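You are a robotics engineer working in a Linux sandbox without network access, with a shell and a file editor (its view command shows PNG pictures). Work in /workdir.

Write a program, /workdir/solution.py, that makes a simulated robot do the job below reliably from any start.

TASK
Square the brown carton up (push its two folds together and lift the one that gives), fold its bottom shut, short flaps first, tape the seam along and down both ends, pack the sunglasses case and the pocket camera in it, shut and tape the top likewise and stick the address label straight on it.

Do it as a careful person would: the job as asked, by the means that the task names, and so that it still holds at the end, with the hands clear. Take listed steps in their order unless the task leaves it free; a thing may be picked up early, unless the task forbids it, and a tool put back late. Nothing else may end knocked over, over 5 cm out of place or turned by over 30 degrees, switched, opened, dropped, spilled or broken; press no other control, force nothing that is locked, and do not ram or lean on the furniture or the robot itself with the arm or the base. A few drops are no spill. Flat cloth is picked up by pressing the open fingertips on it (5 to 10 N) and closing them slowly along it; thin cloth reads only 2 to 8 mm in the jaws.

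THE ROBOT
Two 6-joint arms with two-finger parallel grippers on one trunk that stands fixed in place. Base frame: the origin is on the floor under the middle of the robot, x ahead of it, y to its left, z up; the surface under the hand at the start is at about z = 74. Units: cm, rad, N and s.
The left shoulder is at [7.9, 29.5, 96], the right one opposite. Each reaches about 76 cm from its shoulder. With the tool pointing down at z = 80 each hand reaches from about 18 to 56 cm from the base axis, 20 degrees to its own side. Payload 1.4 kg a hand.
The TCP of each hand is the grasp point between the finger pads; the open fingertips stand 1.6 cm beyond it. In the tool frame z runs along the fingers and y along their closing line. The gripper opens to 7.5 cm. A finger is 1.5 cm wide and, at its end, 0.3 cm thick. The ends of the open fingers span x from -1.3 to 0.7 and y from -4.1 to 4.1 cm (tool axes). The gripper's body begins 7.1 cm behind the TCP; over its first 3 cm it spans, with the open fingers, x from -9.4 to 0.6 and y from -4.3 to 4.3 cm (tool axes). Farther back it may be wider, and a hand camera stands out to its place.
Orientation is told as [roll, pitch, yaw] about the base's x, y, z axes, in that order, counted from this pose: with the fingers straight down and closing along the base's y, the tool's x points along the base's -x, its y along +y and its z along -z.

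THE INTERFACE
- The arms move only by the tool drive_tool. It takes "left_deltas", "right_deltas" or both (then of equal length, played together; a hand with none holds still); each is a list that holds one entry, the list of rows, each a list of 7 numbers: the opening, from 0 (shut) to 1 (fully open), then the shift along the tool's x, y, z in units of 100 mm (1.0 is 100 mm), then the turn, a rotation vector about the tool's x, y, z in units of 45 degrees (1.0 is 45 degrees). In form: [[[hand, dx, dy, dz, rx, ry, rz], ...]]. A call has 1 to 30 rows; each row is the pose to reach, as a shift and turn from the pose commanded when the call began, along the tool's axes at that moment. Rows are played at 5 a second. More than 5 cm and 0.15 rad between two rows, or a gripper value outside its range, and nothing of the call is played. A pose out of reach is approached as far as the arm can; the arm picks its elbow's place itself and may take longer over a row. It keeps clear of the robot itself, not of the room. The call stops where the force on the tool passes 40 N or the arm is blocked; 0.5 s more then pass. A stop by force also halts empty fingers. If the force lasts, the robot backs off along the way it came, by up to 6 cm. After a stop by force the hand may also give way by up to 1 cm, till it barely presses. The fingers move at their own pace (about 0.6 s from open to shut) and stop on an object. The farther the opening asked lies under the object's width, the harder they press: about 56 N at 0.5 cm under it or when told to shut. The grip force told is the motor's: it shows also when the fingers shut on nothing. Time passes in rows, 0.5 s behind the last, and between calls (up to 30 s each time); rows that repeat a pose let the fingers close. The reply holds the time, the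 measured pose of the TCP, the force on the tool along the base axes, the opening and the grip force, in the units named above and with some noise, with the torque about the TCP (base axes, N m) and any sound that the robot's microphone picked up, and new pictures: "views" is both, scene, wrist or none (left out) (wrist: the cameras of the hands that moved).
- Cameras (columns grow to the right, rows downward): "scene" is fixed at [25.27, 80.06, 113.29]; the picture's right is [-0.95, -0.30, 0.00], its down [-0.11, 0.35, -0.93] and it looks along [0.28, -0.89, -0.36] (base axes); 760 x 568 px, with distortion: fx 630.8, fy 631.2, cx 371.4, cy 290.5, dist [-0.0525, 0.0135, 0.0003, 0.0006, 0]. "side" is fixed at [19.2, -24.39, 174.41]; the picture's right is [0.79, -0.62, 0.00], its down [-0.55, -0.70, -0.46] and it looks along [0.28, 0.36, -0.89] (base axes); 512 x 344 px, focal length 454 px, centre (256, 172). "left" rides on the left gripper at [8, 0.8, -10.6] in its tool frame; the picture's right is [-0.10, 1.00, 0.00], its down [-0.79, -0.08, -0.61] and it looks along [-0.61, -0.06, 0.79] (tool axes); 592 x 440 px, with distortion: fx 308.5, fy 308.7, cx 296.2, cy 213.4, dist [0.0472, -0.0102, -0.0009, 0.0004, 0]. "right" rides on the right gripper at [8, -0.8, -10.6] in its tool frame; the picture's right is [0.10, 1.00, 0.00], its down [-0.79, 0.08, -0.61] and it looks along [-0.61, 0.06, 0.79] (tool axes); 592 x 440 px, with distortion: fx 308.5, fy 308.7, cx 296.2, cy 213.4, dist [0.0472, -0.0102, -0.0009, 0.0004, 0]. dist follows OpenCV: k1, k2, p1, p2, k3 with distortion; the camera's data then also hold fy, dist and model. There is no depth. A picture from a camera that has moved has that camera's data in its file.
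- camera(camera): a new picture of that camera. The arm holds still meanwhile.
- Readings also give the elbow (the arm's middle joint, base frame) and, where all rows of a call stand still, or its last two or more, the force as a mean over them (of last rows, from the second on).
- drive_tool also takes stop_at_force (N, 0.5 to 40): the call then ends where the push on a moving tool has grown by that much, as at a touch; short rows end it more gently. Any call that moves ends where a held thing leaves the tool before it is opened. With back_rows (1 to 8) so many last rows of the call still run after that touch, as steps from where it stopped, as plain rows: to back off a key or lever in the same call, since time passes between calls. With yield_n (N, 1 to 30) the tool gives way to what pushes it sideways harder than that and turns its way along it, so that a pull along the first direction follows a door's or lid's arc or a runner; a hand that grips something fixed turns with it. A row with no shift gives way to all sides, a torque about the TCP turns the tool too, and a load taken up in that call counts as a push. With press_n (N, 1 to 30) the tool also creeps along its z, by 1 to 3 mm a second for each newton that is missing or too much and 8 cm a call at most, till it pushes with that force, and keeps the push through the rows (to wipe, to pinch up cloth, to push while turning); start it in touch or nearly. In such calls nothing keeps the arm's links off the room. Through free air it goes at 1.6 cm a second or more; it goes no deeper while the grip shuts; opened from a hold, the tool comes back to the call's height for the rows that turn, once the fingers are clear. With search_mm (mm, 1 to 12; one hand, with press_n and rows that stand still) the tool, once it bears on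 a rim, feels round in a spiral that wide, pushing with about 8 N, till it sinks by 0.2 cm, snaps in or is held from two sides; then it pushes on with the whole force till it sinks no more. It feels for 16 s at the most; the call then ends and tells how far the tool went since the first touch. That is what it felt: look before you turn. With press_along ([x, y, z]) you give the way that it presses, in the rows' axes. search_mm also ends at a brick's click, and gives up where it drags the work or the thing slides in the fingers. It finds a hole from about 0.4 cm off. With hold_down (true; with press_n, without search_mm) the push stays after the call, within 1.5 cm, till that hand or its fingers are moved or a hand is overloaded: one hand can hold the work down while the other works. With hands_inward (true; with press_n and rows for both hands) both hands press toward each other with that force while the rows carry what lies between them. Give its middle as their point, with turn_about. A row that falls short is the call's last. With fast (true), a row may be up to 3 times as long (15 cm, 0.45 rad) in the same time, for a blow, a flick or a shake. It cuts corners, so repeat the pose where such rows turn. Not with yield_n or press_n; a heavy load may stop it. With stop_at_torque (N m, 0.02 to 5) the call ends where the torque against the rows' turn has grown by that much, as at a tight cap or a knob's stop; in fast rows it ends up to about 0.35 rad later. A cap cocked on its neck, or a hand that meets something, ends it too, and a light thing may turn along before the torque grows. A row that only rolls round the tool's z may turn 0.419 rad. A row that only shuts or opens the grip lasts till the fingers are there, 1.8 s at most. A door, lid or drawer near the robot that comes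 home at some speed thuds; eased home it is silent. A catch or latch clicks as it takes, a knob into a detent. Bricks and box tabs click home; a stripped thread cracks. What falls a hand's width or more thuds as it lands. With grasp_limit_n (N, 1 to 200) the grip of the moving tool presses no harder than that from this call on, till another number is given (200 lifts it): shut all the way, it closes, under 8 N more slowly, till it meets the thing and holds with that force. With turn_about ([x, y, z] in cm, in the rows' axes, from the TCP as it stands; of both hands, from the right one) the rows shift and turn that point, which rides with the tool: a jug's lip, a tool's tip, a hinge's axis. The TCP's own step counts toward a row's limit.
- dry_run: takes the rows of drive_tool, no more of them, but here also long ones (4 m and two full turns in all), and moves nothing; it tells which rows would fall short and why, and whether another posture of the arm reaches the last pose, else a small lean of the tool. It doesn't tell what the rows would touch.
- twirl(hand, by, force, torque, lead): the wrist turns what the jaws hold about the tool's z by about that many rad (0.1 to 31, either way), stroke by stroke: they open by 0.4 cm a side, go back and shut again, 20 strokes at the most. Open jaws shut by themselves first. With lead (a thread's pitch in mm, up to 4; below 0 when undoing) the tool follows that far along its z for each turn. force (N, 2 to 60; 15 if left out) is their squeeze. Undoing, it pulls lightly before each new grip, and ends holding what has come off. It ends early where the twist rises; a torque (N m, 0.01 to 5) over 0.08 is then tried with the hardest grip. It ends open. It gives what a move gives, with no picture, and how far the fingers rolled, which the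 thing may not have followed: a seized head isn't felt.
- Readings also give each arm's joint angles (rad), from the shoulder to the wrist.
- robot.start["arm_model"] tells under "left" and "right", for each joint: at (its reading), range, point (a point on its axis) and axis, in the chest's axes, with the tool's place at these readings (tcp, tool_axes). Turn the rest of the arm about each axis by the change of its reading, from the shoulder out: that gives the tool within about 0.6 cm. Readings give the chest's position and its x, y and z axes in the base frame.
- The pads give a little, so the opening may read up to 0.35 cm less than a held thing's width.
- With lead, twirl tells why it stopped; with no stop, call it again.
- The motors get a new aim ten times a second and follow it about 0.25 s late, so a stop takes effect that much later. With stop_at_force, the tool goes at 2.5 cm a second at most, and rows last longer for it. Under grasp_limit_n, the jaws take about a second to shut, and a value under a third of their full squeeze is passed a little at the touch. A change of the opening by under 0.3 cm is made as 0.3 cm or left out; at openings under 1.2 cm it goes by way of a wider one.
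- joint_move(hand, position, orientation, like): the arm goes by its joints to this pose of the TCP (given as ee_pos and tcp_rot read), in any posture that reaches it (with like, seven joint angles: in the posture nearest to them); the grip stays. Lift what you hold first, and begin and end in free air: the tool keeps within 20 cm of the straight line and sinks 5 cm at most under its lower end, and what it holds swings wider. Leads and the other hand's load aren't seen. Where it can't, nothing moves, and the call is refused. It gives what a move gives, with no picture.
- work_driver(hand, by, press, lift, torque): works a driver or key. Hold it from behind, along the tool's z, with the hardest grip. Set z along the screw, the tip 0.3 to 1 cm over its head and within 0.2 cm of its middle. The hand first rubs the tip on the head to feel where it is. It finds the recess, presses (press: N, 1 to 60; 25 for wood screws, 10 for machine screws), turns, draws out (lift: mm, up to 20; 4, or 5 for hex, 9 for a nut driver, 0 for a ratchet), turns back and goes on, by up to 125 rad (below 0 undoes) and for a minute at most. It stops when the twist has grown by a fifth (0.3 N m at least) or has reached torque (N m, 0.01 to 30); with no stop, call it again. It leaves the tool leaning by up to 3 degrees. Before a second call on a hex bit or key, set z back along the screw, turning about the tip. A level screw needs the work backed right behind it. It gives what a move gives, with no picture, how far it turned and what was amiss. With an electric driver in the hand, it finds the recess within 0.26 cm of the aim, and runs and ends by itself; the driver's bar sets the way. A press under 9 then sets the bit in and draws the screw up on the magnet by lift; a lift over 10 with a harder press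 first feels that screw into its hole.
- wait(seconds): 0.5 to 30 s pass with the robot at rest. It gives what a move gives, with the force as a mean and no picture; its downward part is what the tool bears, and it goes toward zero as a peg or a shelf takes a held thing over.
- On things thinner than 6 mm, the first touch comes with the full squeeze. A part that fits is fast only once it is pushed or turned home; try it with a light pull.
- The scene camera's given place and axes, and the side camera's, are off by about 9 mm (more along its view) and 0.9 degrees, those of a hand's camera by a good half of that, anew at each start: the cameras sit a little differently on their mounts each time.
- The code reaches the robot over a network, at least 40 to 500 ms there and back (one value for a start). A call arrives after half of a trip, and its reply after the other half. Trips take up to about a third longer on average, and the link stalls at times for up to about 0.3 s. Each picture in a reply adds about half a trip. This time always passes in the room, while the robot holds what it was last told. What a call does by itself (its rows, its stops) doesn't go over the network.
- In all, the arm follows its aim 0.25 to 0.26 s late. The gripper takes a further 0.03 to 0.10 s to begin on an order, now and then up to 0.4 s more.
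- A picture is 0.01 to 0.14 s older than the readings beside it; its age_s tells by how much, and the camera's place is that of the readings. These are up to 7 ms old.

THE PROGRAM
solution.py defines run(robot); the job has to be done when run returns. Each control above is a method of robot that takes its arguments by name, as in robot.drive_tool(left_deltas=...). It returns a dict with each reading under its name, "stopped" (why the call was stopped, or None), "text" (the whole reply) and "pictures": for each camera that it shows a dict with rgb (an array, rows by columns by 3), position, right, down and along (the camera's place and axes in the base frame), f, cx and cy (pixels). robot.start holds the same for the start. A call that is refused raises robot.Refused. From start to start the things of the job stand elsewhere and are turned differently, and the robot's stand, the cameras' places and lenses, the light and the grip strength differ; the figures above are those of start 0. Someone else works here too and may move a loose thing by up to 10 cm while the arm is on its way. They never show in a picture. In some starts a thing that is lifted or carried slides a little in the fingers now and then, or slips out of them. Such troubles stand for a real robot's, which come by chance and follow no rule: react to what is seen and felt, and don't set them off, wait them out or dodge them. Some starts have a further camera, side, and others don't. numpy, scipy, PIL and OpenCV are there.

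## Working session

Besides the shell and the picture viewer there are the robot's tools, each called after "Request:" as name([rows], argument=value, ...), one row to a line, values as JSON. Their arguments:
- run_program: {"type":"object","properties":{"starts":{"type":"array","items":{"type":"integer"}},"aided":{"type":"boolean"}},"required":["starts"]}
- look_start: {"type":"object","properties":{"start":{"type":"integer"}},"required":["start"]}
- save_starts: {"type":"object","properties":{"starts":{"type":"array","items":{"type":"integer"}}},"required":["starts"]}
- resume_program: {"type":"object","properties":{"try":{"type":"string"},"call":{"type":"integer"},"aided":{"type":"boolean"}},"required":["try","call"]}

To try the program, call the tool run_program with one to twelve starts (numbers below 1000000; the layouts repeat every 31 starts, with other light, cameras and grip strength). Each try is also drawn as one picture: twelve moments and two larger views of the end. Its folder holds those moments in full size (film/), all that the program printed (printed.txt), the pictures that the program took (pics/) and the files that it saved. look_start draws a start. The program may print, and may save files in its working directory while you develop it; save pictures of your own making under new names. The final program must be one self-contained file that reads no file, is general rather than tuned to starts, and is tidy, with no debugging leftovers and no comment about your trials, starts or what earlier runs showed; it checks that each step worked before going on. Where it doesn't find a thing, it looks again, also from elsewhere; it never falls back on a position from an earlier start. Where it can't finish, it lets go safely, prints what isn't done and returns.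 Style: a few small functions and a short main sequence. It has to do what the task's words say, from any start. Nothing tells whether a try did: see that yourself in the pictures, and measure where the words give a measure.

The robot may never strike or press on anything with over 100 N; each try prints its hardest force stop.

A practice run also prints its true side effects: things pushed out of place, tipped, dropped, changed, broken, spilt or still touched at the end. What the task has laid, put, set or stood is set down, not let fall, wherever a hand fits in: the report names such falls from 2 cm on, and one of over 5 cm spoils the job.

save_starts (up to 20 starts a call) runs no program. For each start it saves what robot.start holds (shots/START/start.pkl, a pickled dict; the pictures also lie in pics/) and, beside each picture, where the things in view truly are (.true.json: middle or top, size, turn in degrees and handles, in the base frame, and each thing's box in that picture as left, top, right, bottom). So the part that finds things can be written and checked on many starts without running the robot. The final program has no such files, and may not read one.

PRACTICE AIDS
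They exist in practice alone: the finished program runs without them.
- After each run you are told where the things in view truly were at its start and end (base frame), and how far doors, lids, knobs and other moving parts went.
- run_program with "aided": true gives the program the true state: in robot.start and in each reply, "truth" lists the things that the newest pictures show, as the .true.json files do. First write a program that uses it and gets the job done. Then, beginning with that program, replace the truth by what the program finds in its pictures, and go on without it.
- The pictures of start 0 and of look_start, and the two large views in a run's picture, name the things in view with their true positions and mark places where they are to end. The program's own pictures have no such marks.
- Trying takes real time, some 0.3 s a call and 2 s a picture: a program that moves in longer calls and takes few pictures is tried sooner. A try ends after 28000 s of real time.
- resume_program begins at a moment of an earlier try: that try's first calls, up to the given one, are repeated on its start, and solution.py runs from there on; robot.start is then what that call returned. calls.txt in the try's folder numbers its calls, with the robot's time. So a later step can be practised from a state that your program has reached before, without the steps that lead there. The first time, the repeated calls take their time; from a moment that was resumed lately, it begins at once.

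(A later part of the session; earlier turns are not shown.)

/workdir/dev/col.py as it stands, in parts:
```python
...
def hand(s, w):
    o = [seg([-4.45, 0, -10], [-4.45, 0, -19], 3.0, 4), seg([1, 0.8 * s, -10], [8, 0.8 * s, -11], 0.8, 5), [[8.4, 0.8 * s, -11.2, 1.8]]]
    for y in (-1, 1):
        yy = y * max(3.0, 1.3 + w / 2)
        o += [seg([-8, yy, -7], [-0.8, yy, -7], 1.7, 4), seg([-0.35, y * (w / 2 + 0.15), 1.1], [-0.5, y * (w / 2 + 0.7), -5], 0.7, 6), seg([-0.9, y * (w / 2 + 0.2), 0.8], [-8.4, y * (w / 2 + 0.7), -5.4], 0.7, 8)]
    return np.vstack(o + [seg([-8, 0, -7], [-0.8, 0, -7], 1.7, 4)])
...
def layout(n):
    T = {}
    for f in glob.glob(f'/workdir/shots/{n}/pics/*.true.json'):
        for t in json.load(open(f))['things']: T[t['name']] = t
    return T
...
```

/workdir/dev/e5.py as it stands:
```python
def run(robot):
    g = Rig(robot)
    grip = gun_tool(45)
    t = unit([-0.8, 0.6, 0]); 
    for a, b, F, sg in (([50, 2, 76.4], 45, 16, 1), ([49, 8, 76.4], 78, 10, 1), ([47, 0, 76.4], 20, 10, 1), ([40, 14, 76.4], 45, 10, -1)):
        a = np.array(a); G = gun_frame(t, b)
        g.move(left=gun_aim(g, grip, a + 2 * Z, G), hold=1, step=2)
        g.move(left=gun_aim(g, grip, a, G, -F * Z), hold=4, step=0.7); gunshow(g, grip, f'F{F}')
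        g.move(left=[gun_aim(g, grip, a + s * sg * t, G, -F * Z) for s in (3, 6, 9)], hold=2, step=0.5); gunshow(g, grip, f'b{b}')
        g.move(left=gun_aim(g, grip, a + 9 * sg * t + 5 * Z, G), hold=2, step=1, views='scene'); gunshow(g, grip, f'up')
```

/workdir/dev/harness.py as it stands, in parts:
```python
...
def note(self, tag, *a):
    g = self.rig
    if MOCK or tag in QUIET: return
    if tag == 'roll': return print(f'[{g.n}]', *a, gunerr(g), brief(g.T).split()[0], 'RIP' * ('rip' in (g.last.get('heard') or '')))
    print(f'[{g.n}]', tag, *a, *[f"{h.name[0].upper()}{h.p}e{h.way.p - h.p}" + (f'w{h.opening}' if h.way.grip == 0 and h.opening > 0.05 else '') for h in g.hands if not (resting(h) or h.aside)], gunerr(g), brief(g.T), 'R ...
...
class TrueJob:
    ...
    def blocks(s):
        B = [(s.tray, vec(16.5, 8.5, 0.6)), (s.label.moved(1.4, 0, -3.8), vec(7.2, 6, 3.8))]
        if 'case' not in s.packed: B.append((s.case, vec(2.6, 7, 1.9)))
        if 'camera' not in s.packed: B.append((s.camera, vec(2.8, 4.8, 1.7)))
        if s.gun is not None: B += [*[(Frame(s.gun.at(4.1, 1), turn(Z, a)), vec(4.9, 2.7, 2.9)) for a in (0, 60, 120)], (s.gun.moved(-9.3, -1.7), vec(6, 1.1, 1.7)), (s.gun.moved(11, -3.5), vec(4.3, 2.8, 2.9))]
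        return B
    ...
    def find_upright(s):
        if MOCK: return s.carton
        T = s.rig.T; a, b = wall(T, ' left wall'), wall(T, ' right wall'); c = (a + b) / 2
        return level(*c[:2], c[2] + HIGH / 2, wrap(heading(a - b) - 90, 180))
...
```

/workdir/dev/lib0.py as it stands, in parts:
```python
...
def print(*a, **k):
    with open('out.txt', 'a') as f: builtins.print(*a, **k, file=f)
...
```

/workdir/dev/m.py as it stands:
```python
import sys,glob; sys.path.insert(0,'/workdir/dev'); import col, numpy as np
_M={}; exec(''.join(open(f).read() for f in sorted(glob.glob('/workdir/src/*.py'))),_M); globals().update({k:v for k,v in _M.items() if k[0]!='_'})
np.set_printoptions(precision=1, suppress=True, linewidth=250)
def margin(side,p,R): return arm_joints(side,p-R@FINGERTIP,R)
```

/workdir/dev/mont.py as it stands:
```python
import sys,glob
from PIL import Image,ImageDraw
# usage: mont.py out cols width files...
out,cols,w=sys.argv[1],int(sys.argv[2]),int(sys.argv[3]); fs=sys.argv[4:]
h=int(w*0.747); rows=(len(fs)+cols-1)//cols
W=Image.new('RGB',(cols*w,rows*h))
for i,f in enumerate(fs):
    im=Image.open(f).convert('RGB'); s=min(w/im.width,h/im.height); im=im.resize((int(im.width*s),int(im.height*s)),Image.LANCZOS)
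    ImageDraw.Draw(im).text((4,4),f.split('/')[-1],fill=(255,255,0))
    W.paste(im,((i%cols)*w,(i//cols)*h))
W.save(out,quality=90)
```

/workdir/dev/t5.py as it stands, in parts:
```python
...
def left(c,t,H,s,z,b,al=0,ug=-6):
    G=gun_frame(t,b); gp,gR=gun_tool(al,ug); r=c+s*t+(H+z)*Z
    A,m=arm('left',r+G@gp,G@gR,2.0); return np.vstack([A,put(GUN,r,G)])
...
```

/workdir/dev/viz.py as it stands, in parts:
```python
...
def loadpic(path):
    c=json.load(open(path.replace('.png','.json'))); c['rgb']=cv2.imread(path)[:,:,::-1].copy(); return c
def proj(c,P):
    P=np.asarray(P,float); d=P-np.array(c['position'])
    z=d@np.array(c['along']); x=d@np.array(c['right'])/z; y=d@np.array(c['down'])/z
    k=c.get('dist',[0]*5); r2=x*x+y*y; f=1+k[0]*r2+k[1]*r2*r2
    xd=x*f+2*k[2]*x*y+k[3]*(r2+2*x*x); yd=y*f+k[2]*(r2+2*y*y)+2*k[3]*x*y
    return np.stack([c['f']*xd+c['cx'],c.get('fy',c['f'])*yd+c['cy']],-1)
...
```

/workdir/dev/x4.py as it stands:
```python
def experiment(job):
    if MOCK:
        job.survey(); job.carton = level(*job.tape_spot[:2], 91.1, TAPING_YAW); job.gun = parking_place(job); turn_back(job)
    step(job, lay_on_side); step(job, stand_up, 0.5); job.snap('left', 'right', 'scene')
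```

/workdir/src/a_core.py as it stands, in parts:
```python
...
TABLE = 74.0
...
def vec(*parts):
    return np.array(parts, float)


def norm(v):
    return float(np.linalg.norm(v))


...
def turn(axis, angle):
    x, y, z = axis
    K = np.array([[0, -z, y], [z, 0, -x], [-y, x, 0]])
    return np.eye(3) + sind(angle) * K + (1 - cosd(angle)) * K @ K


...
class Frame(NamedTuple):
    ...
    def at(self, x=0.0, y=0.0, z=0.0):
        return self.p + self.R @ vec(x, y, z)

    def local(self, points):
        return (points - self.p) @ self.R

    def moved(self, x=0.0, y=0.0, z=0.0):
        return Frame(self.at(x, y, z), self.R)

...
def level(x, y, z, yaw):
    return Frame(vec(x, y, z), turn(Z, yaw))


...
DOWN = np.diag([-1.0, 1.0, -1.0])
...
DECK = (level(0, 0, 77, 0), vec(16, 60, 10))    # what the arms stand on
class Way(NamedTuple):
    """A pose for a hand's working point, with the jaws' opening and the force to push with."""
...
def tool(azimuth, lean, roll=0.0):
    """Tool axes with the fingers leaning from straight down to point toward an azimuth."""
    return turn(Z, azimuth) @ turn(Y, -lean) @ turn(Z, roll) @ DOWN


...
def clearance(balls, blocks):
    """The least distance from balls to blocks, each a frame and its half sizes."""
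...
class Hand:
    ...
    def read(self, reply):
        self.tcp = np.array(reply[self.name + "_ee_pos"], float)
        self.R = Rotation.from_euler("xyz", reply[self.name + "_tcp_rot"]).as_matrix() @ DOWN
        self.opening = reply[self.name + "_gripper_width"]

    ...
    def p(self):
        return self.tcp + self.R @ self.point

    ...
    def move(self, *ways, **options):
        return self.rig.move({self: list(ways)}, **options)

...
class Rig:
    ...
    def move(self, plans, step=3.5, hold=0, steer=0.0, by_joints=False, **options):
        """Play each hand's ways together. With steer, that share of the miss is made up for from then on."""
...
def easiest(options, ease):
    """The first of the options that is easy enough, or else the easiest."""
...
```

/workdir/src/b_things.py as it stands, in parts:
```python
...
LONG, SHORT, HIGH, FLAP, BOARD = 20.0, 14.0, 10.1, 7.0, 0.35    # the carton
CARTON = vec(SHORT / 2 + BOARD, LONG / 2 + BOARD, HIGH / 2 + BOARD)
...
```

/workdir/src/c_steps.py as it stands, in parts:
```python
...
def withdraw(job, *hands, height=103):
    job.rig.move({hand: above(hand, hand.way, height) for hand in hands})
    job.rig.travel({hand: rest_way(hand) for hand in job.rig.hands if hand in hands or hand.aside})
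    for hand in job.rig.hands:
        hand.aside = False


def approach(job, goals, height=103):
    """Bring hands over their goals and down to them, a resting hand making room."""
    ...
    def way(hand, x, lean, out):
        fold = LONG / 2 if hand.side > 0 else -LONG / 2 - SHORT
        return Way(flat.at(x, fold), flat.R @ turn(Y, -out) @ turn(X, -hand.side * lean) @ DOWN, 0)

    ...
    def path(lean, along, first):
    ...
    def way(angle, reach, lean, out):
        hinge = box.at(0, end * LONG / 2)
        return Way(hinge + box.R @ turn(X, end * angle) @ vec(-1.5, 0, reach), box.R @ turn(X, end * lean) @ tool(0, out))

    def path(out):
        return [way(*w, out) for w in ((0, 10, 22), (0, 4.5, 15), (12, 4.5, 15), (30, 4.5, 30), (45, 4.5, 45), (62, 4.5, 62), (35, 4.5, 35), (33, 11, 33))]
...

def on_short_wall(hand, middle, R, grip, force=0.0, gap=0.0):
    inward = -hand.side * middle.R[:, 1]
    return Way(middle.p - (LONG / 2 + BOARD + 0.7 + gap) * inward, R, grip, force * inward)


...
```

```bash
cd /workdir && dev/o | cut -c1-130; ls runs/045_start15/pics | grep png
```

```text
/workdir/runs/045_start15
[210] held -0.85 L[38. 11.2 86.3]e[0.8 0.8 -0.2] R[37.8 -9.2 86.2]e[0.7 -0.9 -0.1] C[31.5,0.8,86.2]y-91t90 bbf=90 btf=1 fbf=90 lbf
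[211] held -0.9 L[38.4 11.1 86.1]e[0.4 0.1 -0. ] R[38.1 -9.2 85.8]e[0.4 -0. 0.3] C[31.5,0.8,86.2]y-91t90 bbf=90 btf=1 fbf=90 lbf=9
[212] carried L[38.5 11.1 90.5]e[0.3 0. 0.1] R[38.1 -9.2 89.7]e[0.4 0. 0.9] C[31.6,0.8,86.3]y-92t90 bbf=90 btf=1 fbf=90 lbf=90 lw=
[213] carried L[38.2 10.9 90.7]e[-0.1 -0. -0.1] R[37.6 -9.5 90.4]e[0.3 0. 0.2] C[31.8,0.7,86.3]y-93t90 bbf=90 btf=1 fbf=90 lbf=90 
[214] carried L[37.4 10.8 90.4]e[0. -0.2 0.2] R[37.3 -9.6 90.7]e[-0. -0. -0.1] C[31.6,0.5,86.1]y-92t90 bbf=90 btf=1 fbf=90 lbf=90 
[215] carried L[36.8 10. 91.4]e[-0.1 0.4 -0.8] R[37.2 -9.1 91.5]e[-0.6 -0.8 -0.9] C[31.6,0.1,86.1]y-90t90 bbf=90 btf=1 fbf=90 lbf=
[216] carried L[39. 9.8 91.7]e[-3. 0.4 -7.3] R[39.2 -9. 91.4]e[-3.2 -1.1 -7. ] C[33.6,0.1,85.9]y-90t90 bbf=90 btf=16 fbf=90 ftf=-1
[217] STOP stopped in row 2 (left hand): the force on the tool passed its limit at 54 N (the readings are from after the stop); th
[217] carried L[38.6 9.9 92.2]e[0. 0. 0.] R[39.1 -9.4 91.9]e[0. 0. 0.] C[33.2,-0.1,86.1]y-89t90 bbf=90 btf=10 fbf=90 ftf=-3 lbf=90
[220] == lay_on_side C[33.3,-0.2,86.1]y-90t90 bbf=90 btf=6 fbf=90 ftf=-5 lbf=90 lw=90 rbf=90
[223] at flap R[31.3 2.8 88. ]e[0.2 0.1 0.5] C[33.5,-0.2,86.1]y-90t90 bbf=90 btf=6 fbf=90 ftf=-5 lbf=90 lw=90 rbf=90
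[224] pinched R[31.4 2.9 91.2]e[0.1 -0. 0.8] C[33.5,-0.2,86.1]y-90t90 bbf=90 btf=6 fbf=90 ftf=-5 lbf=90 lw=90 rbf=90
[225] upright R[43. 3.9 92.1]e[0.1 -0.9 -1.5] C[34.4,0.5,86.1]y-92t90 bbf=90 btf=7 fbf=90 ftf=-5 lbf=90 lw=90 rbf=90
[230] == stand_up C[33.5,-2.7,86.1]y-92t90 bbf=90 btf=7 fbf=90 ftf=-2 lbf=90 ltf=1 lw=90 rbf=90
280_left.png
281_right.png
282_scene.png
```

```bash
cd /workdir && python3 - <<'E'
import pickle
f=open('runs/045_start15/replies.pkl','rb')
while True:
    try: n,r=pickle.load(f)
    except EOFError: break
    if 208<=n<=215: print(n,r['left_contact_force'],r['right_contact_force'],r['left_gripper_width'],r['left_tcp_rot'],r['right_tcp_rot'])
E
grep -n "roll\|clamp" dev/e5.py dev/e4.py dev/lib0.py | head -20; ls runs/045_start15/film
```

```text
208 [1.3, -0.5, 0.2] [1.0, 1.0, 0.1] 4.97 [1.162, -0.419, -2.335] [-1.161, -0.405, 2.299]
209 [0.1, 0.3, 2.0] [-0.5, 0.8, 1.5] 4.97 [1.176, -0.41, -2.34] [-1.173, -0.401, 2.308]
210 [1.3, 7.7, -0.2] [-0.5, -5.8, 0.5] 4.97 [1.19, -0.417, -2.396] [-1.188, -0.405, 2.372]
211 [-0.4, 7.3, 0.3] [0.0, -8.3, 0.8] 4.97 [1.178, -0.403, -2.358] [-1.171, -0.389, 2.328]
212 [2.6, 7.8, -1.6] [-0.1, -8.1, -1.1] 4.97 [1.178, -0.402, -2.356] [-1.157, -0.389, 2.316]
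213 [-1.3, 7.7, -0.6] [1.0, -6.6, -1.2] 4.97 [0.84, -0.632, -2.173] [-0.808, -0.63, 2.136]
214 [-1.5, 8.5, -0.7] [-1.7, -8.9, -0.1] 4.97 [0.347, -0.791, -1.843] [-0.351, -0.794, 1.831]
215 [-1.7, 7.2, 0.4] [-1.6, -6.3, 1.1] 4.97 [-0.227, -0.857, -1.414] [0.208, -0.859, 1.416]
dev/e4.py:9:    g.move(**hands(c, Q, 60, 0, F), step=1); g.show('clamp')
dev/e4.py:16:    g.move(**seq(L)); g.show('rolled')
dev/lib0.py:172:    """tool pose in the gun frame (origin: roller centre)"""
dev/lib0.py:179:def gun_pose(grip, roller, G):
dev/lib0.py:180:    return np.array(roller, float) + G @ grip[0], G @ grip[1]
dev/lib0.py:185:def gun_aim(g, grip, roller, G, F=(0, 0, 0)):
dev/lib0.py:186:    k = g.kin['left']; p, R = gun_pose(grip, roller, G)
dev/lib0.py:188:    if e > 0.1: print('gun unreachable', np.array(roller), e)
dev/lib0.py:190:    tau = np.cross(ax, np.array(roller) - pts) @ np.array(F, float) + np.cross(ax, np.array(roller) + G @ [-13, 5, 0] - pts) @ [0, 0, 4.9]
dev/lib0.py:195:    print(f"[{g.n}] {tag} roller{(p - G @ grip[0]).round(1)} beta{np.degrees(np.arctan2(-G[2,0], G[2,1])):.0f} F{g.force('left').round(1)} err{e}", brief(g), [l for l in g.last['text'].split('\n') if 'sound' in l.lower() or 'hear' in l.lower()] or '')
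dev/lib0.py:297:    def roller(s):
dev/lib0.py:302:        e = p - s.roller()
00_351s.png
01_351s.png
02_372s.png
03_372s.png
04_393s.png
05_393s.png
06_415s.png
07_415s.png
08_428s.png
09_428s.png
10_428s.png
11_428s.png
```

```bash
cd /workdir && cat dev/e4.py; grep -n "def side_pose" -A4 dev/lib0.py; grep -n "def tip" -A3 dev/lib0.py; cat runs/024*/out.txt | cut -c1-220 | head -20;  python3 dev/mont.py tmp/m.jpg 2 640 runs/045_start15/film/0{2,3,4,5}*.png
```

```text
def run(robot):
    g = Rig(robot)
    Q, W = cframe(g)
    c = W(-2, -0.6, 7.2); F = 4.5
    def hands(c, Q, phi, gap, F, lift=0):
        return {h: g.aim(h, tip(c + Q @ [0, s * (10.3 + gap), 0], Q @ rot(Y, -phi) @ rot(X, -s * 45) @ R0), Q @ [0, -s * F, lift]) + (0,) for h, s in (('left', 1), ('right', -1))}
    def seq(L): return {h: [w[h] for w in L] for h in HANDS}
    g.move(**hands(c + 8 * Z, Q, 60, 4, 0)); g.move(**hands(c, Q, 60, 2.5, 0), hold=1); g.show()
    g.move(**hands(c, Q, 60, 0, F), step=1); g.show('clamp')
    L = []
    for r in (15, 30, 45, 60, 75, 90):
        t = np.radians(r)
        p = np.array([c[0] + 3 * r / 90, c[1] + 6 * r / 90, 74 + 14.1 * np.sin(t) + 7.2 * np.cos(t) + 0.3])
        Q2 = Q @ rot(Z, 7 * r / 90)
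        L.append(hands(p, Q2, 60 - r * 0.8, 0, F, 0.2))
    g.move(**seq(L)); g.show('rolled')
    g.move(**hands(p, Q2, -12, 3, 0), step=2, hold=1); show2(g, 'open')
    T = g.truth(); n0 = np.array(T['brown carton']['centre']); Qn = rot(Z, T['brown carton']['yaw'] % 180 - 90); H = 90.8
    RH = lambda Q: Q @ rot(Y, -4) @ rot(X, 35) @ rot(Z, 90) @ R0
    def hold(n0, Q, dz=0): return tip([n0[0], n0[1], H + 4.3 + dz] + Q @ [0, -3, 0], RH(Q))
    def fold(a, r, F, x, off=0.6, lam=42):
        t = np.radians(a); s = 1
        d = np.array([0, -s * np.sin(t), np.cos(t)]); n = np.array([0, s * np.cos(t), np.sin(t)])
        p = np.array([n0[0], n0[1], H]) + Qn @ (np.array([x, s * 10.0, 0]) + r * d + off * n)
        R = Qn @ rot(Y, -10) @ rot(X, -s * lam) @ rot(Z, -s * 90) @ R0
        return g.aim('left', tip(p, R), Qn @ (-F * n)) + (0,)
    g.move(left=fold(0, 5, 0, 3, 7, 48), right=[(*tip([n0[0]+2, n0[1]-15, 100], RH(Qn)), 0.6), (*hold(n0, Qn, 6), 0.6)])
    g.move(right=hold(n0, Qn), hold=1, step=2); g.move(right=(None, None, 0), hold=4, grasp_limit_n=20); show2(g, 'pinch')
    Qn = np.eye(3); n0 = np.array([35, 3, 0])
    g.move(right=hold(n0, Qn), step=1.5); g.move(right=g.aim('right', hold(n0, Qn), -8 * Z), left=fold(0, 6, 0, 2.5, 3, 48), hold=1, step=1.5, views='both'); show2(g, 'hold')
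    for a, x, r in ((0, 2.5, 6), (20, 2.5, 6), (40, 3.5, 6), (60, 5.5, 5.5), (80, 7, 5), (100, 7.5, 4.8), (115, 7.5, 4.8), (130, 7.5, 4.8), (140, 7.5, 4.8)):
        g.move(left=fold(a, r, 2.5 + a / 50, x, 0.6, 48 - a / 10), hold=1, step=1, views='scene' if a in (60, 140) else None); show2(g, f'a{a}')
    g.move(left=fold(140, 4.8, 9, 7.5, 0.6, 34), hold=4, step=0.8); show2(g, 'press')
    g.move(left=[fold(100, 4.8, 0, 7.5, 0.6, 34), fold(45, 4.8, 0, 7.5, 2, 34)], hold=2, step=1.5); show2(g, 'free')
    g.cam('side')
215:def side_pose(Q, s, lam, out=4):
216-    return Q @ rot(Y, -out) @ rot(X, -s * lam) @ rot(Z, -s * 90) @ R0
217-SG = {'left': 1, 'right': -1}; OTHER = {'left': 'right', 'right': 'left'}
218-def short_flap(g, h, H, goal=None, views=None):
219-    s = SG[h]; o = OTHER[h]; n0, Qn = near_wall(g)
33:def tip(p, R, d=1.6):
34-    return np.array(p, float) - R[:, 2] * d, R
35-
36-class Kin:
--
73:    def tip(s, h):
74-        p, R = s.pose(h); return p + 1.6 * R[:, 2]
75-    def force(s, h):
76-        return np.array(s.last.get(h + '_mean force', s.last[h + '_contact_force']), float)
[27] t=56 | L[41. 9.2 81.5] F[-0.1 0.8 2. ] | R[38.1 -16.3 81.4] F[-0.3 0. 1.6] C[41.5, -3.3, 74.2] yaw-97.0 tilt0 ltf=1 lw=85
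[28] t=59 clamp | L[40.2 6.3 81.7] F[-0.6 8. 2.6] | R[38.4 -13.7 81.7] F[-0.8 -7.8 0.8] C[42.1, -3.5, 74.2] yaw-96.0 tilt0 ltf=1 lw=85
[29] t=61 r15 | L[40.1 6.3 85.7] F[0.3 6.1 -1.5] | R[38.4 -13.7 86.2] F[-0.2 -5.4 -1.6] C[39.8, -3.4, 77.9] yaw-96.0 tilt17 ltf=1 lw=85
[30] t=63 r30 | L[40.3 6.3 88.8] F[-1.5 6.1 -0.6] | R[38.5 -13.7 88.8] F[-1. -5.4 -1. ] C[37.7, -3.1, 80.9] yaw-96.0 tilt33 ltf=1 lw=85
[31] t=64 r45 | L[40.2 6.4 90.6] F[-1.8 6.4 -0.2] | R[38.4 -13.7 90.8] F[-2.2 -5.5 -0.5] C[35.6, -3.0, 83.6] yaw-95.0 tilt49 ltf=1 lw=85
[32] t=66 r60 | L[40.2 6.4 91.3] F[-2. 5.6 -1. ] | R[38.5 -13.7 91.5] F[-2.2 -5.2 -0.8] C[32.4, -2.8, 87.2] yaw-93.0 tilt81 ltf=1 lw=85
[33] t=68 r75 | L[40.3 6.4 91.1] F[-3.1 6.7 0. ] | R[38.4 -13.7 91.1] F[-2.8 -5.8 -0.4] C[31.6, -2.7, 88.9] yaw-93.0 tilt96 ltf=1 lw=84
[34] t=69 r90 | L[40.2 6.3 90.2] F[-3. 5.9 0.2] | R[38.5 -13.8 89.7] F[-2.5 -5.2 -0.5] C[32.0, -2.6, 87.6] yaw-92.0 tilt96 btf=1 ltf=1 lw=82
[35] t=72 down | L[40.4 5.2 88.3] F[0.5 2.4 1. ] | R[38.7 -12.9 88.4] F[-0.2 -2.5 0.6] C[30.3, -2.6, 86.1] yaw-72.0 tilt90 btf=1 ltf=1 lw=62
[36] t=74 open | L[41. 8.9 88. ] F[-0.7 -0.2 0. ] | R[37.9 -16.2 87.9] F[-1.6 0.7 -0.1] C[30.3, -2.6, 86.1] yaw-72.0 tilt90 btf=1 ltf=1 lw=62
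{'name': 'brown carton', 'centre': [30.3, -2.6, 86.1], 'size': [20.0, 10.1, 0.4], 'yaw': -72.0, 'tilt': 90}
{'name': 'brown carton inside', 'top': [37.1, -0.3, 90.6], 'size': [18.8, 12.8], 'yaw': -72.0}
{'name': 'brown carton right wall', 'centre': [40.5, -13.3, 86.1], 'axis': [0.0, 0.0, 1.0], 'pivot': [33.6, -12.0, 86.1]}
{'name': 'brown carton right bottom flap', 'centre': [40.5, -13.3, 94.4], 'axis': [-0.99, 0.16, 0.0], 'pivot': [40.5, -13.3, 90.8]}
{'name': 'brown carton left wall', 'centre': [34.3, 6.1, 86.1], 'axis': [0.0, 0.0, 1.0], 'pivot': [41.1, 4.8, 86.1]}
{'name': 'brown carton left bottom flap', 'centre': [34.3, 6.1, 94.4], 'axis': [0.99, -0.16, 0.0], 'pivot': [34.3, 6.1, 90.8]}
{'name': 'brown carton right top flap', 'centre': [40.5, -13.3, 77.9], 'axis': [0.99, -0.16, 0.0], 'pivot': [40.5, -13.3, 81.5]}
{'name': 'brown carton left top flap', 'centre': [34.2, 6.0, 77.9], 'axis': [-0.99, 0.16, 0.0], 'pivot': [34.3, 6.1, 81.5]}
{'name': 'brown carton back wall', 'centre': [44.5, -4.6, 86.1], 'axis': [0.0, 0.0, 1.0], 'pivot': [47.5, -14.2, 86.1]}
{'name': 'brown carton back bottom flap', 'centre': [44.5, -4.6, 94.8], 'axis': [0.32, -0.95, 0.0], 'pivot': [44.5, -4.6, 91.2]}
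```

View /workdir/tmp/m.jpg

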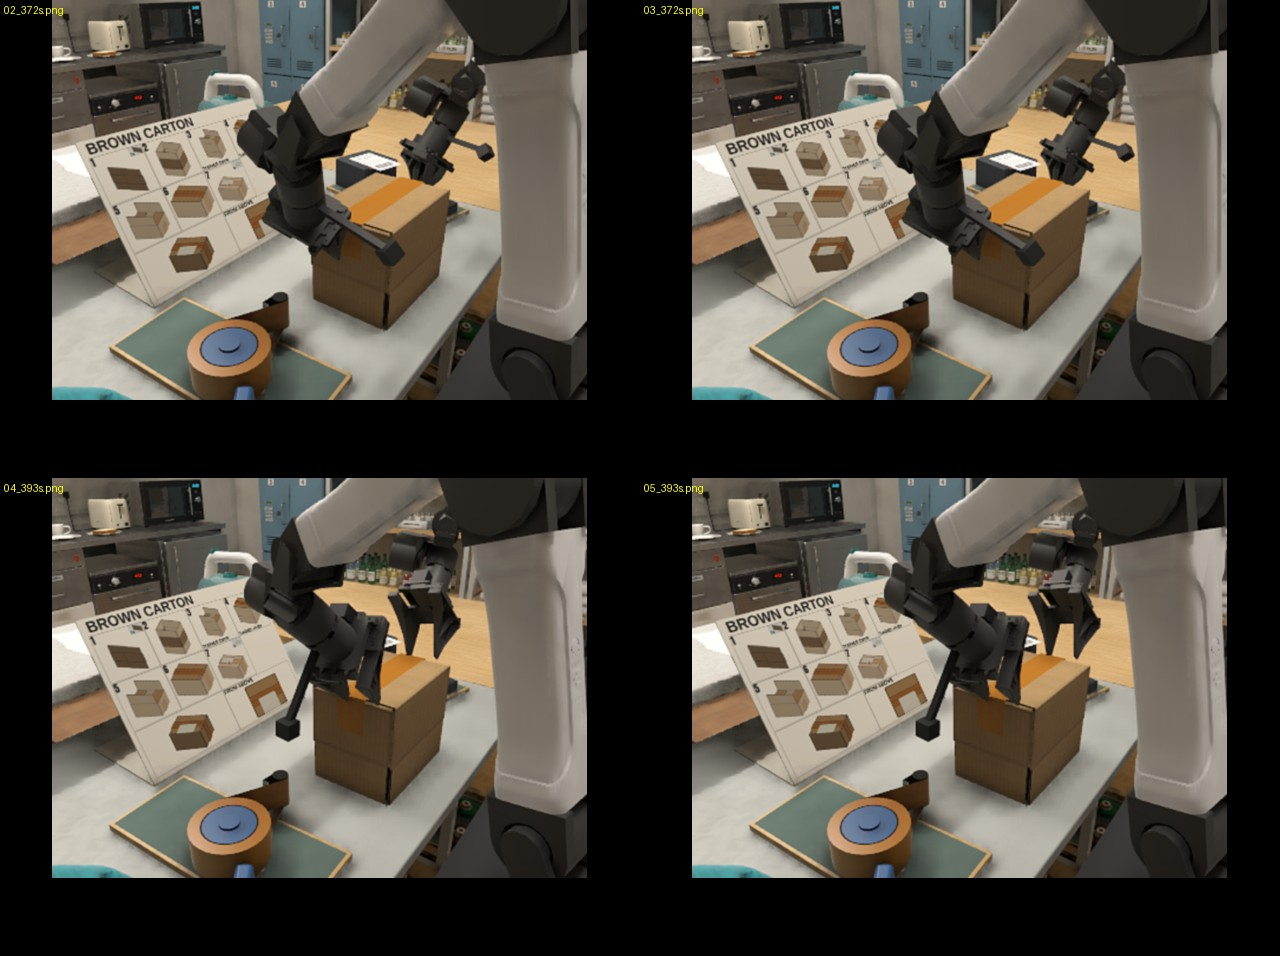

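```bash
cd /workdir
python3 - <<'E'
s=open('src/c_steps.py').read()
s=s[:s.index('def on_short_wall')]
s+='''def on_short_wall(hand, middle, R, force=0.0, gap=0.0):
    inward = -hand.side * middle.R[:, 1]
    return Way(middle.p - (LONG / 2 + BOARD + gap) * inward, R, 0, force * inward)


def carry_between(job, places, axes, force):
    """Clamp the carton's short walls between two fingertips and take the point midway through the places."""
    rig, gap = job.rig, 0.0

    def held(k, **options):
        return {hand: on_short_wall(hand, places[k], axes[hand][k], **options) for hand in rig.hands}
    approach(job, held(0, gap=2.8))
    for _ in range(2):
        rig.move(held(0, force=force, gap=gap), step=1, hold=2)
        gap += (norm(rig.left.p - rig.right.p) - norm(rig.left.way.p - rig.right.way.p)) / 2
        job.note("held", gap)
    for k in range(1, len(places)):
        rig.move(held(k, force=force, gap=gap), step=1.2, hold=1, steer=0.4)
        job.note("carried")
    rig.move(held(-1, gap=2.8), step=1)
    withdraw(job, *rig.hands)


def turn_back(job):
    """Slide the shut carton round until it faces the robot again."""
    start, end = job.find_upright().moved(z=-HIGH / 2), job.spot + (4, 2, 0)
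    places = [level(*(start.p + share * (end - start.p))[:2], start.p[2], (1 - share) * start.yaw) for share in np.linspace(0, 1, 5)]

    def ease(hand, R):
        return min(hand.ease([on_short_wall(hand, place, R, gap=gap) for gap in (1.5, 2.8)], [(place, CARTON), DECK]) for place in places[::4])
    axes = {hand: [max((tool(-azimuth * hand.side, lean, roll) for azimuth in (60, 75, 90, 105) for lean in (35, 45, 55) for roll in range(-90, 91, 30)),
                       key=lambda R: ease(hand, R))] * len(places) for hand in job.rig.hands}
    carry_between(job, places, axes, 3)
    job.carton = places[-1].moved(z=HIGH / 2)


def lay_on_side(job):
    """Lift the carton by its near side, so that it swings over, and lay it down with its open end toward the robot."""
    start, hands = job.find_upright().moved(-4.5, 0, -HIGH / 2 - 1), job.rig.hands
    shares, heights = (0, 0.2, 0.45, 0.75, 1, 1, 1), TABLE + vec(start.p[2] - TABLE, 13.5, 16, 18, 18.5, 14.5, 11.6)

    def plan(dx, dy):
        end = job.spot + (dx, dy, 0)
        places = [level(*(start.p + share * (end - start.p))[:2], z, (1 - share) * start.yaw) for share, z in zip(shares, heights)]

        def rolled(hand, lean):
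            return [turn(Y, 60 * share - lean) @ turn(X, -45 * hand.side) @ DOWN for share in shares]

        def ease(hand, axes):
            return hand.ease([on_short_wall(hand, place, R, gap=2.8) for place, R in zip(places, axes)], job.blocks() + [DECK])
        axes = {hand: easiest([(rolled(hand, lean),) for lean in (50, 60, 40, 68)], lambda axes: ease(hand, axes))[0] for hand in hands}
        return places, axes, min(ease(hand, axes[hand]) for hand in hands)
    places, axes, _ = easiest((plan(dx, dy) for dy in (3, 0, 7, 11) for dx in (7, 4, 1)), lambda places, axes, ease: ease)
    carry_between(job, places, axes, 7)
    job.carton = level(*(places[-1].p + X)[:2], TABLE, 0)
'''
open('src/c_steps.py','w').write(s)
E
dev/mk x4.py 044 207 && dev/mock
```

```text
calls 36 seconds 63.2
stand_up r.deck 4 3:-0.3@513 5:-0.3@513 19:-0.3@513 28:-0.3@513
```

Request:
resume_program(try="044_start15", call=207, aided=true)

```text
start 15: the program ran to its end; ended at 426 s after 26 calls; force stops 0; side effects: none; picture: runs/046_start15/film.png
truly, at the start (base frame, cm): brown carton middle [42.8, 9.9, 74.2], turned -93.0 degrees; sunglasses case middle [49.8, -32.9, 77.1], turned -105.0 degrees; brown carton inside top [38.3, 10.2, 81.3], turned -93.0 degrees; pocket camera middle [41.8, -30.8, 76.9], turned -105.0 degrees; address label middle [61.2, -35.8, 82.7], turned -105.0 degrees; brown carton left bottom flap middle [34.7, 13.3, 74.8], turned to 0.0 degrees (shut 90.0, open 0.0); brown carton front bottom flap middle [34.1, 10.4, 74.2], turned to 0.0 degrees (shut 90.0, open 0.0); brown carton left wall middle [42.9, 12.9, 74.8], turned to 2.0 degrees (shut 90.0, open 0.0); brown carton back bottom flap middle [33.5, -3.6, 75.1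], turned to 0.0 degrees (shut 90.0, open 0.0); brown carton back wall middle [42.1, -4.0, 75.1], turned to 178.0 degrees (shut 90.0, open 0.0); brown carton right bottom flap middle [33.7, -6.6, 74.4], turned to -0.0 degrees (shut 90.0, open 0.0); brown carton left top flap middle [51.2, 12.5, 74.8], turned to 0.0 degrees (shut 90.0, open 0.0); brown carton right wall middle [41.9, -7.1, 74.4], turned to 2.0 degrees (shut 90.0, open 0.0); brown carton front top flap middle [51.4, 9.5, 74.2], turned to 0.0 degrees (shut 90.0, open 0.0); brown carton back top flap middle [50.7, -4.5, 75.1], turned to 0.0 degrees (shut 90.0, open 0.0); blue tape gun middle [45.5, 31.2, 78.1], turned 4.0 degrees
truly, at the end (base frame, cm): brown carton middle [42.8, -0.6, 79.2], turned -93.0 degrees; sunglasses case middle [49.8, -32.9, 77.1], turned -105.0 degrees; pocket camera middle [41.8, -30.8, 76.9], turned -105.0 degrees; address label middle [61.2, -35.8, 82.7], turned -105.0 degrees; brown carton right top flap middle [35.1, -10.4, 87.5], turned to -0.0 degrees (shut 90.0, open 0.0); brown carton left top flap middle [36.1, 9.9, 87.5], turned to 0.0 degrees (shut 90.0, open 0.0); brown carton back top flap middle [28.5, 0.2, 87.9], turned to 1.1 degrees (shut 90.0, open 0.0); brown carton right wall middle [35.1, -10.4, 79.2], turned to 90.5 degrees (shut 90.0, open 0.0); brown carton front top flap middle [42.9, -0.6, 87.9], turned to -1.3 degrees (shut 90.0, open 0.0); brown carton left wall middle [36.1, 9.9, 79.2], turned to 90.5 degrees (shut 90.0, open 0.0); brown carton back wall middle [28.4, 0.2, 79.2], turned to 89.5 degrees (shut 90.0, open 0.0); brown carton right bottom flap middle [35.3, -6.8, 74.6], turned to 89.9 degrees (shut 90.0, open 0.0); brown carton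 left bottom flap middle [35.9, 6.4, 74.6], turned to 89.9 degrees (shut 90.0, open 0.0); brown carton back bottom flap middle [32.0, 0.0, 74.2], turned to 90.3 degrees (shut 90.0, open 0.0); brown carton front bottom flap middle [39.2, -0.5, 74.2], turned to 90.2 degrees (shut 90.0, open 0.0); blue tape gun middle [40.0, 35.1, 78.1], turned -53.0 degrees
truly, parts that move: brown carton left bottom flap turns from 90 (shut) to 0 (open) degrees: 0 at the start, 0 to 90 on the way, 89.9 at the end; brown carton front bottom flap turns from 90 (shut) to 0 (open) degrees: 0 at the start, 0 to 90.3 on the way, 90.2 at the end; brown carton left wall turns from 90 (shut) to 0 (open) degrees: 2 at the start, 2 to 90.5 on the way, 90.5 at the end; brown carton back bottom flap turns from 90 (shut) to 0 (open) degrees: 0 at the start, 0 to 90.3 on the way, 90.3 at the end; brown carton back wall turns from 90 (shut) to 0 (open) degrees: 178 at the start, 89.5 to 178 on the way, 89.5 at the end; brown carton right bottom flap turns from 90 (shut) to 0 (open) degrees: -0 at the start, -0 to 90 on the way, 89.9 at the end; brown carton left top flap turns from 90 (shut) to 0 (open) degrees: 0 at the start, 0 to 0 on the way, 0 at the end; brown carton right wall turns from 90 (shut) to 0 (open) degrees: 2 at the start, 2 to 90.5 on the way, 90.5 at the end
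```

```bash
cd /workdir && dev/o | cut -c1-130; ls runs/046_start15/pics | grep png
```

```text
/workdir/runs/046_start15
[210] held -0.33 L[34.2 11.1 85.8]e[0.1 0.3 -0.7] R[34. -9. 85.8]e[-0. -0.3 -0.7] C[32.1,0.9,86.1]y-91t90 bbf=90 btf=1 fbf=90 ftf=
[211] held -0.37 L[34.6 11.1 85.8]e[-0.3 -0. -0.7] R[34.3 -8.8 85.8]e[-0.3 -0.1 -0.7] C[32.5,1.0,86.1]y-91t90 bbf=90 btf=2 fbf=90 
[212] carried L[35.8 11.5 87.3]e[0.2 -0.1 0.2] R[35.6 -8.5 87.1]e[0.2 0. 0.4] C[33.7,1.3,87.9]y-91t97 bbf=90 btf=1 fbf=90 ftf=-1 l
[213] carried L[38.3 11.9 90.1]e[-0.1 0. -0.1] R[37.9 -8.1 89.7]e[0.1 0.1 0.3] C[36.5,1.7,91.2]y-91t116 bbf=90 btf=1 fbf=90 ftf=-1
[214] carried L[40.8 12.6 91.8]e[0. -0.1 0.2] R[40.6 -7.4 92. ]e[0.2 -0. 0. ] C[41.2,2.4,93.3]y-90t169 bbf=90 btf=1 fbf=90 ftf=-1 
[215] carried L[43. 13.1 92.4]e[0. -0.1 0.1] R[43.1 -6.9 92.6]e[-0.1 -0.1 -0.1] C[43.9,3.0,93.9]y-88t162 bbf=90 btf=1 fbf=90 ftf=-
[216] carried L[43.2 13.1 88.7]e[-0.2 -0.1 -0.2] R[43.2 -6.8 88.8]e[-0.2 -0.2 -0.3] C[44.0,3.0,90.2]y-89t167 bbf=90 btf=1 fbf=90 f
[217] carried L[43.1 13. 86.5]e[-0.1 -0. -0.9] R[43.1 -6.9 86.2]e[-0.1 -0.1 -0.6] C[43.7,2.9,88.5]y-89t180 bbf=90 btf=1 fbf=90 ftf
[220] == lay_on_side C[43.6,2.9,88.5]y-89t180 bbf=90 btf=1 fbf=90 ftf=-1 lbf=90 lw=90 rbf=90
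[223] at flap R[34.5 2.7 88.4]e[0.1 0.1 0.1] C[43.6,2.9,88.5]y-89t180 bbf=90 btf=1 fbf=90 ftf=-1 lbf=90 lw=90 rbf=90
[224] pinched R[34.7 2.8 91.9]e[-0.1 0. 0.1]w0.3 C[43.3,2.7,89.2]y-90t171 bbf=90 btf=1 fbf=90 ftf=-6 lbf=90 lw=90 rbf=90
[225] upright R[43.1 -0.2 90.2]e[0.1 0.2 0.4]w0.3 C[42.4,-0.7,81.6]y-93t88 bbf=90 btf=1 fbf=90 ftf=-2 lbf=90 lw=90 rbf=90
[230] == stand_up C[42.8,-0.6,79.2]y-93t90 bbf=90 btf=1 fbf=90 ftf=-1 lbf=90 lw=90 rbf=90
281_left.png
282_right.png
283_scene.png
```

```bash
cd /workdir
cd dev && python3 - <<'E'
from m import *
EDGES=[29.3, 24, 22, 24, 29.3, 26, 28, 30, 35, 28, 34.3, 29.3, 28.3, 30, 29.3, 24, 27, 29, 29.5, 22, 26, 29.8, 18, 30.5, 23, 23, 24, 26, 26, 17.5, 30]
for n in range(31):
    T=col.layout(n); c=T['sunglasses case']; case=level(*c['centre'][:2],74.6,c['yaw']+90)
    l=np.array(T['address label']['centre']); s=np.sign(case.local(l)[0]); tray=case.moved(4.5*s)
    best=None
    for x in np.arange(max(30,EDGES[n]+5.5),50):
        for y in np.arange(-6,20):
            b=level(x,y,74.6,0); pts=np.array([[*b.at(i*7.3,j*10.3),0] for i in np.linspace(-1,1,7) for j in np.linspace(-1,1,9)])
            if clearance(pts,[(tray,vec(16.5,8.5,.6))])>2:
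                r=np.hypot(x-6,y+30)
                if best is None or r<best[0]: best=(round(r,1),x,y)
                break
    g=T.get('blue tape gun',{}).get('centre',[0,0])
    print(n,int(s),EDGES[n],*best,'tray',tray.p[:2],round(tray.yaw),'gun',g[:2],end=' | ' if n%2==0 else '\n')
E
```

```text
0 1 29.3 45.3 34.8 5 tray [ 59.7 -14.7] -174 gun [51.2, 46.6] | 1 1 24 36.9 30 -2 tray [ 42.  -25.8] -8 gun [0, 0]
2 1 22 33.9 30 -6 tray [ 45.9 -30.9] -7 gun [0, 0] | 3 1 24 39.8 31 1 tray [ 48.1 -21.2] -5 gun [45.5, 41.0]
4 1 29.3 49.3 34.8 10 tray [ 52.4 -11.6] -2 gun [51.6, 52.3] | 5 1 26 40.1 31.5 1 tray [ 44.6 -19.3] -164 gun [0, 0]
6 1 28 36.5 33.5 -6 tray [ 43.6 -29.6] 4 gun [43.8, 32.7] | 7 1 30 38.7 35.5 -5 tray [ 54.9 -27.2] -3 gun [0, 0]
8 1 35 52.1 40.5 9 tray [ 54.4 -12. ] 2 gun [54.1, 47.2] | 9 1 28 38.5 33.5 -3 tray [ 53.6 -26.2] 172 gun [45.0, 37.6]
10 1 34.3 51.6 39.8 9 tray [ 57.  -19.6] -89 gun [0, 0] | 11 1 29.3 37.5 34.8 -6 tray [ 55.5 -23.8] -93 gun [0, 0]
12 1 28.3 47.1 33.8 8 tray [ 48.8 -19.9] -28 gun [0, 0] | 13 1 30 42.1 35.5 0 tray [ 50.6 -18.3] 51 gun [0, 0]
14 1 29.3 44.6 34.8 4 tray [ 54.8 -18.3] -3 gun [48.8, 36.2] | 15 1 24 33.9 30 -6 tray [ 54.1 -34.1] -15 gun [45.5, 31.2]
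16 1 27 38.6 32.5 -2 tray [ 37.  -32.4] 78 gun [0, 0] | 17 1 29 45.9 34.5 6 tray [ 43.5 -24.2] 62 gun [0, 0]
18 1 29.5 41.0 35.0 -1 tray [ 44.9 -29.7] 99 gun [0, 0] | 19 1 22 38.4 30 0 tray [ 42.8 -28.3] -82 gun [0, 0]
20 1 26 35.0 31.5 -6 tray [ 52.1 -28.3] 1 gun [42.3, 33.5] | 21 1 29.8 42.7 35.3 1 tray [ 59.2 -19.8] -14 gun [48.8, 48.0]
22 1 18 36.1 30 -3 tray [ 37.7 -24.7] -156 gun [0, 0] | 23 1 30.5 43.1 36.0 1 tray [ 52.2 -18. ] -166 gun [0, 0]
24 1 23 33.9 30 -6 tray [ 45.4 -24.3] -154 gun [0, 0] | 25 1 23 33.9 30 -6 tray [ 47.9 -28.3] -179 gun [0, 0]
26 1 24 42.4 30 5 tray [ 41.5 -24.2] -62 gun [0, 0] | 27 1 26 43.3 31.5 5 tray [ 42.8 -20.3] -17 gun [0, 0]
28 1 26 40.9 31.5 2 tray [ 42.2 -20.1] -3 gun [0, 0] | 29 1 17.5 36.9 30 -2 tray [ 41.7 -22.3] 15 gun [0, 0]
30 1 30 38.0 35.5 -6 tray [ 59.8 -28.2] 2 gun [52.0, 30.4] | 
```

```bash
cd /workdir/dev && python3 - <<'E'
from m import *
EDGES=[29.3, 24, 22, 24, 29.3, 26, 28, 30, 35, 28, 34.3, 29.3, 28.3, 30, 29.3, 24, 27, 29, 29.5, 22, 26, 29.8, 18, 30.5, 23, 23, 24, 26, 26, 17.5, 30]
def marg(b,flip,lam):
    m=99
    for x,z,side in ((0,84,10),(3.4,80.7,12),(-3.4,80.7,-9),(-3.4,77,-9),(0,94,35)):
        R=b.R@turn(Y,-side)@tool(flip,lam); m=min(m,margin(-1,b.at(x,0,z-74.6),R)[1])
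    return m
for n in (4,8,10,12,17,0,14):
    T=col.layout(n); c=T['sunglasses case']; tray=level(*c['centre'][:2],74.6,c['yaw']+90).moved(4.5)
    o=[]
    for yaw in (0,15,30,45,60,75,90):
      best=(-99,)
      for x in np.arange(max(30,EDGES[n]+4.5),45):
        for y in np.arange(-6,20,.5):
            b=level(x,y,74.6,yaw); pts=np.array([[*b.at(i*7.3,j*10.3),0] for i in np.linspace(-1,1,7) for j in np.linspace(-1,1,9)])
            if clearance(pts,[(tray,vec(16.5,8.5,.6))])>1.5:
                for f in (90,-90): best=max(best,(round(marg(b,f,0)),round(x),y,f))
                break
      o.append(f"{yaw}:{best[0]}({best[1]},{best[2]},{best[3]})")
    print(n,*o)
E
cd .. && python3 - <<'E'
import json,glob,cv2,numpy as np
ims=[]
for n in range(31):
    for c in ('right','left','scene'):
        for t in json.load(open(f'shots/{n}/pics/000_{c}.true.json'))['things']:
            if t['name']=='pocket camera':
                l,tp,r,b=t['box']; ims.append(((r-l)*(b-tp),n,c,t['box']))
ims.sort(reverse=True); out=[]
for a,n,c,(l,t,r,b) in ims[:40:5]:
    im=cv2.imread(f'shots/{n}/pics/000_{c}.png'); x,y=int((l+r)/2),int((t+b)/2)
    out.append(cv2.resize(cv2.getRectSubPix(im,(200,200),(x,y)),(380,380),interpolation=cv2.INTER_CUBIC))
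cv2.imwrite('tmp/m.jpg',(255*(np.vstack([np.hstack(out[:4]),np.hstack(out[4:])])/255.)**.7).astype(np.uint8))
E
```

```text
4 0:1(34,9.5,90) 15:5(34,9.0,90) 30:8(37,11.5,-90) 45:10(34,11.5,-90) 60:11(34,10.5,90) 75:12(34,9.0,90) 90:14(34,6.5,-90)
8 0:-7(40,8.0,90) 15:-2(42,9.5,-90) 30:4(40,10.0,-90) 45:-5(40,10.0,-90) 60:2(40,9.5,90) 75:5(40,7.5,90) 90:1(40,5.5,-90)
10 0:26(39,-6.0,90) 15:2(39,6.5,90) 30:16(39,5.0,-90) 45:15(39,4.0,90) 60:18(39,3.5,90) 75:5(40,8.0,90) 90:2(39,6.0,-90)
12 0:10(33,7.5,90) 15:16(33,6.5,90) 30:18(33,6.0,90) 45:21(33,6.5,-90) 60:17(33,8.5,90) 75:18(34,5.5,-90) 90:20(34,4.0,-90)
17 0:23(34,2.5,90) 15:20(34,4.0,90) 30:23(34,2.5,90) 45:27(34,1.0,-90) 60:26(34,0.5,-90) 75:21(34,3.5,-90) 90:21(34,3.5,-90)
0 0:28(34,-2.0,90) 15:23(34,2.0,90) 30:25(34,0.5,90) 45:27(34,0.5,-90) 60:26(34,0.5,-90) 75:21(34,3.5,-90) 90:24(34,1.5,-90)
14 0:21(34,3.0,90) 15:23(34,2.0,90) 30:24(34,1.5,90) 45:24(34,3.0,-90) 60:24(34,4.0,90) 75:22(34,2.5,-90) 90:26(34,0.0,-90)Traceback (most recent call last):
  File "<stdin>", line 7, in <module>
KeyError: 'box'
```

View /workdir/tmp/m.jpg

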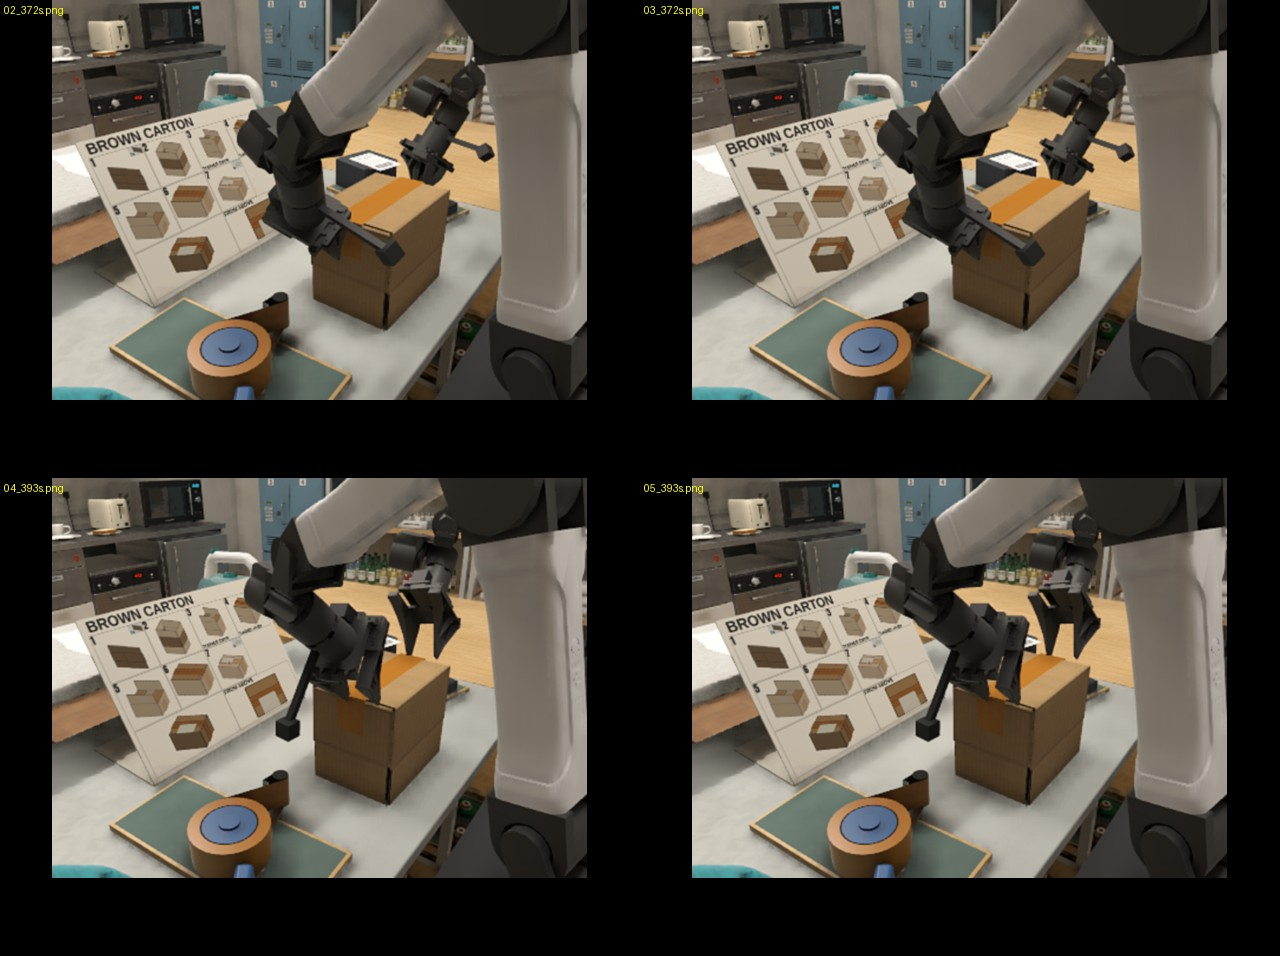

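```bash
cd /workdir && python3 - <<'E'
import json,glob,cv2,numpy as np
d=json.load(open('shots/3/pics/000_right.true.json')); print([ (k, str(v)[:200]) for k,v in d.items() if k!='things'])
import sys; sys.path.insert(0,'dev'); import viz, col
ims=[]
for n in range(31):
    p=np.array(col.layout(n)['pocket camera']['centre'])
    for c in ('right','scene'):
        cam=viz.loadpic(f'shots/{n}/pics/000_{c}.png'); uv=viz.proj(cam,p); z=(p-cam['position'])@np.array(cam['along'])
        if z>0 and 60<uv[0]<cam['rgb'].shape[1]-60 and 50<uv[1]<(200 if c=='right' else 500): ims.append((cam['f']/z,n,c,uv))
ims.sort(key=lambda x:-x[0]); out=[]
for a,n,c,uv in ims[:16:2]:
    im=cv2.imread(f'shots/{n}/pics/000_{c}.png')
    out.append(cv2.resize(cv2.getRectSubPix(im,(240,240),tuple(uv)),(380,380),interpolation=cv2.INTER_CUBIC))
cv2.imwrite('tmp/m.jpg',(255*(np.vstack([np.hstack(out[:4]),np.hstack(out[4:])])/255.)**.7).astype(np.uint8))
E
```

```text
[('time_s', '0.0')]
```

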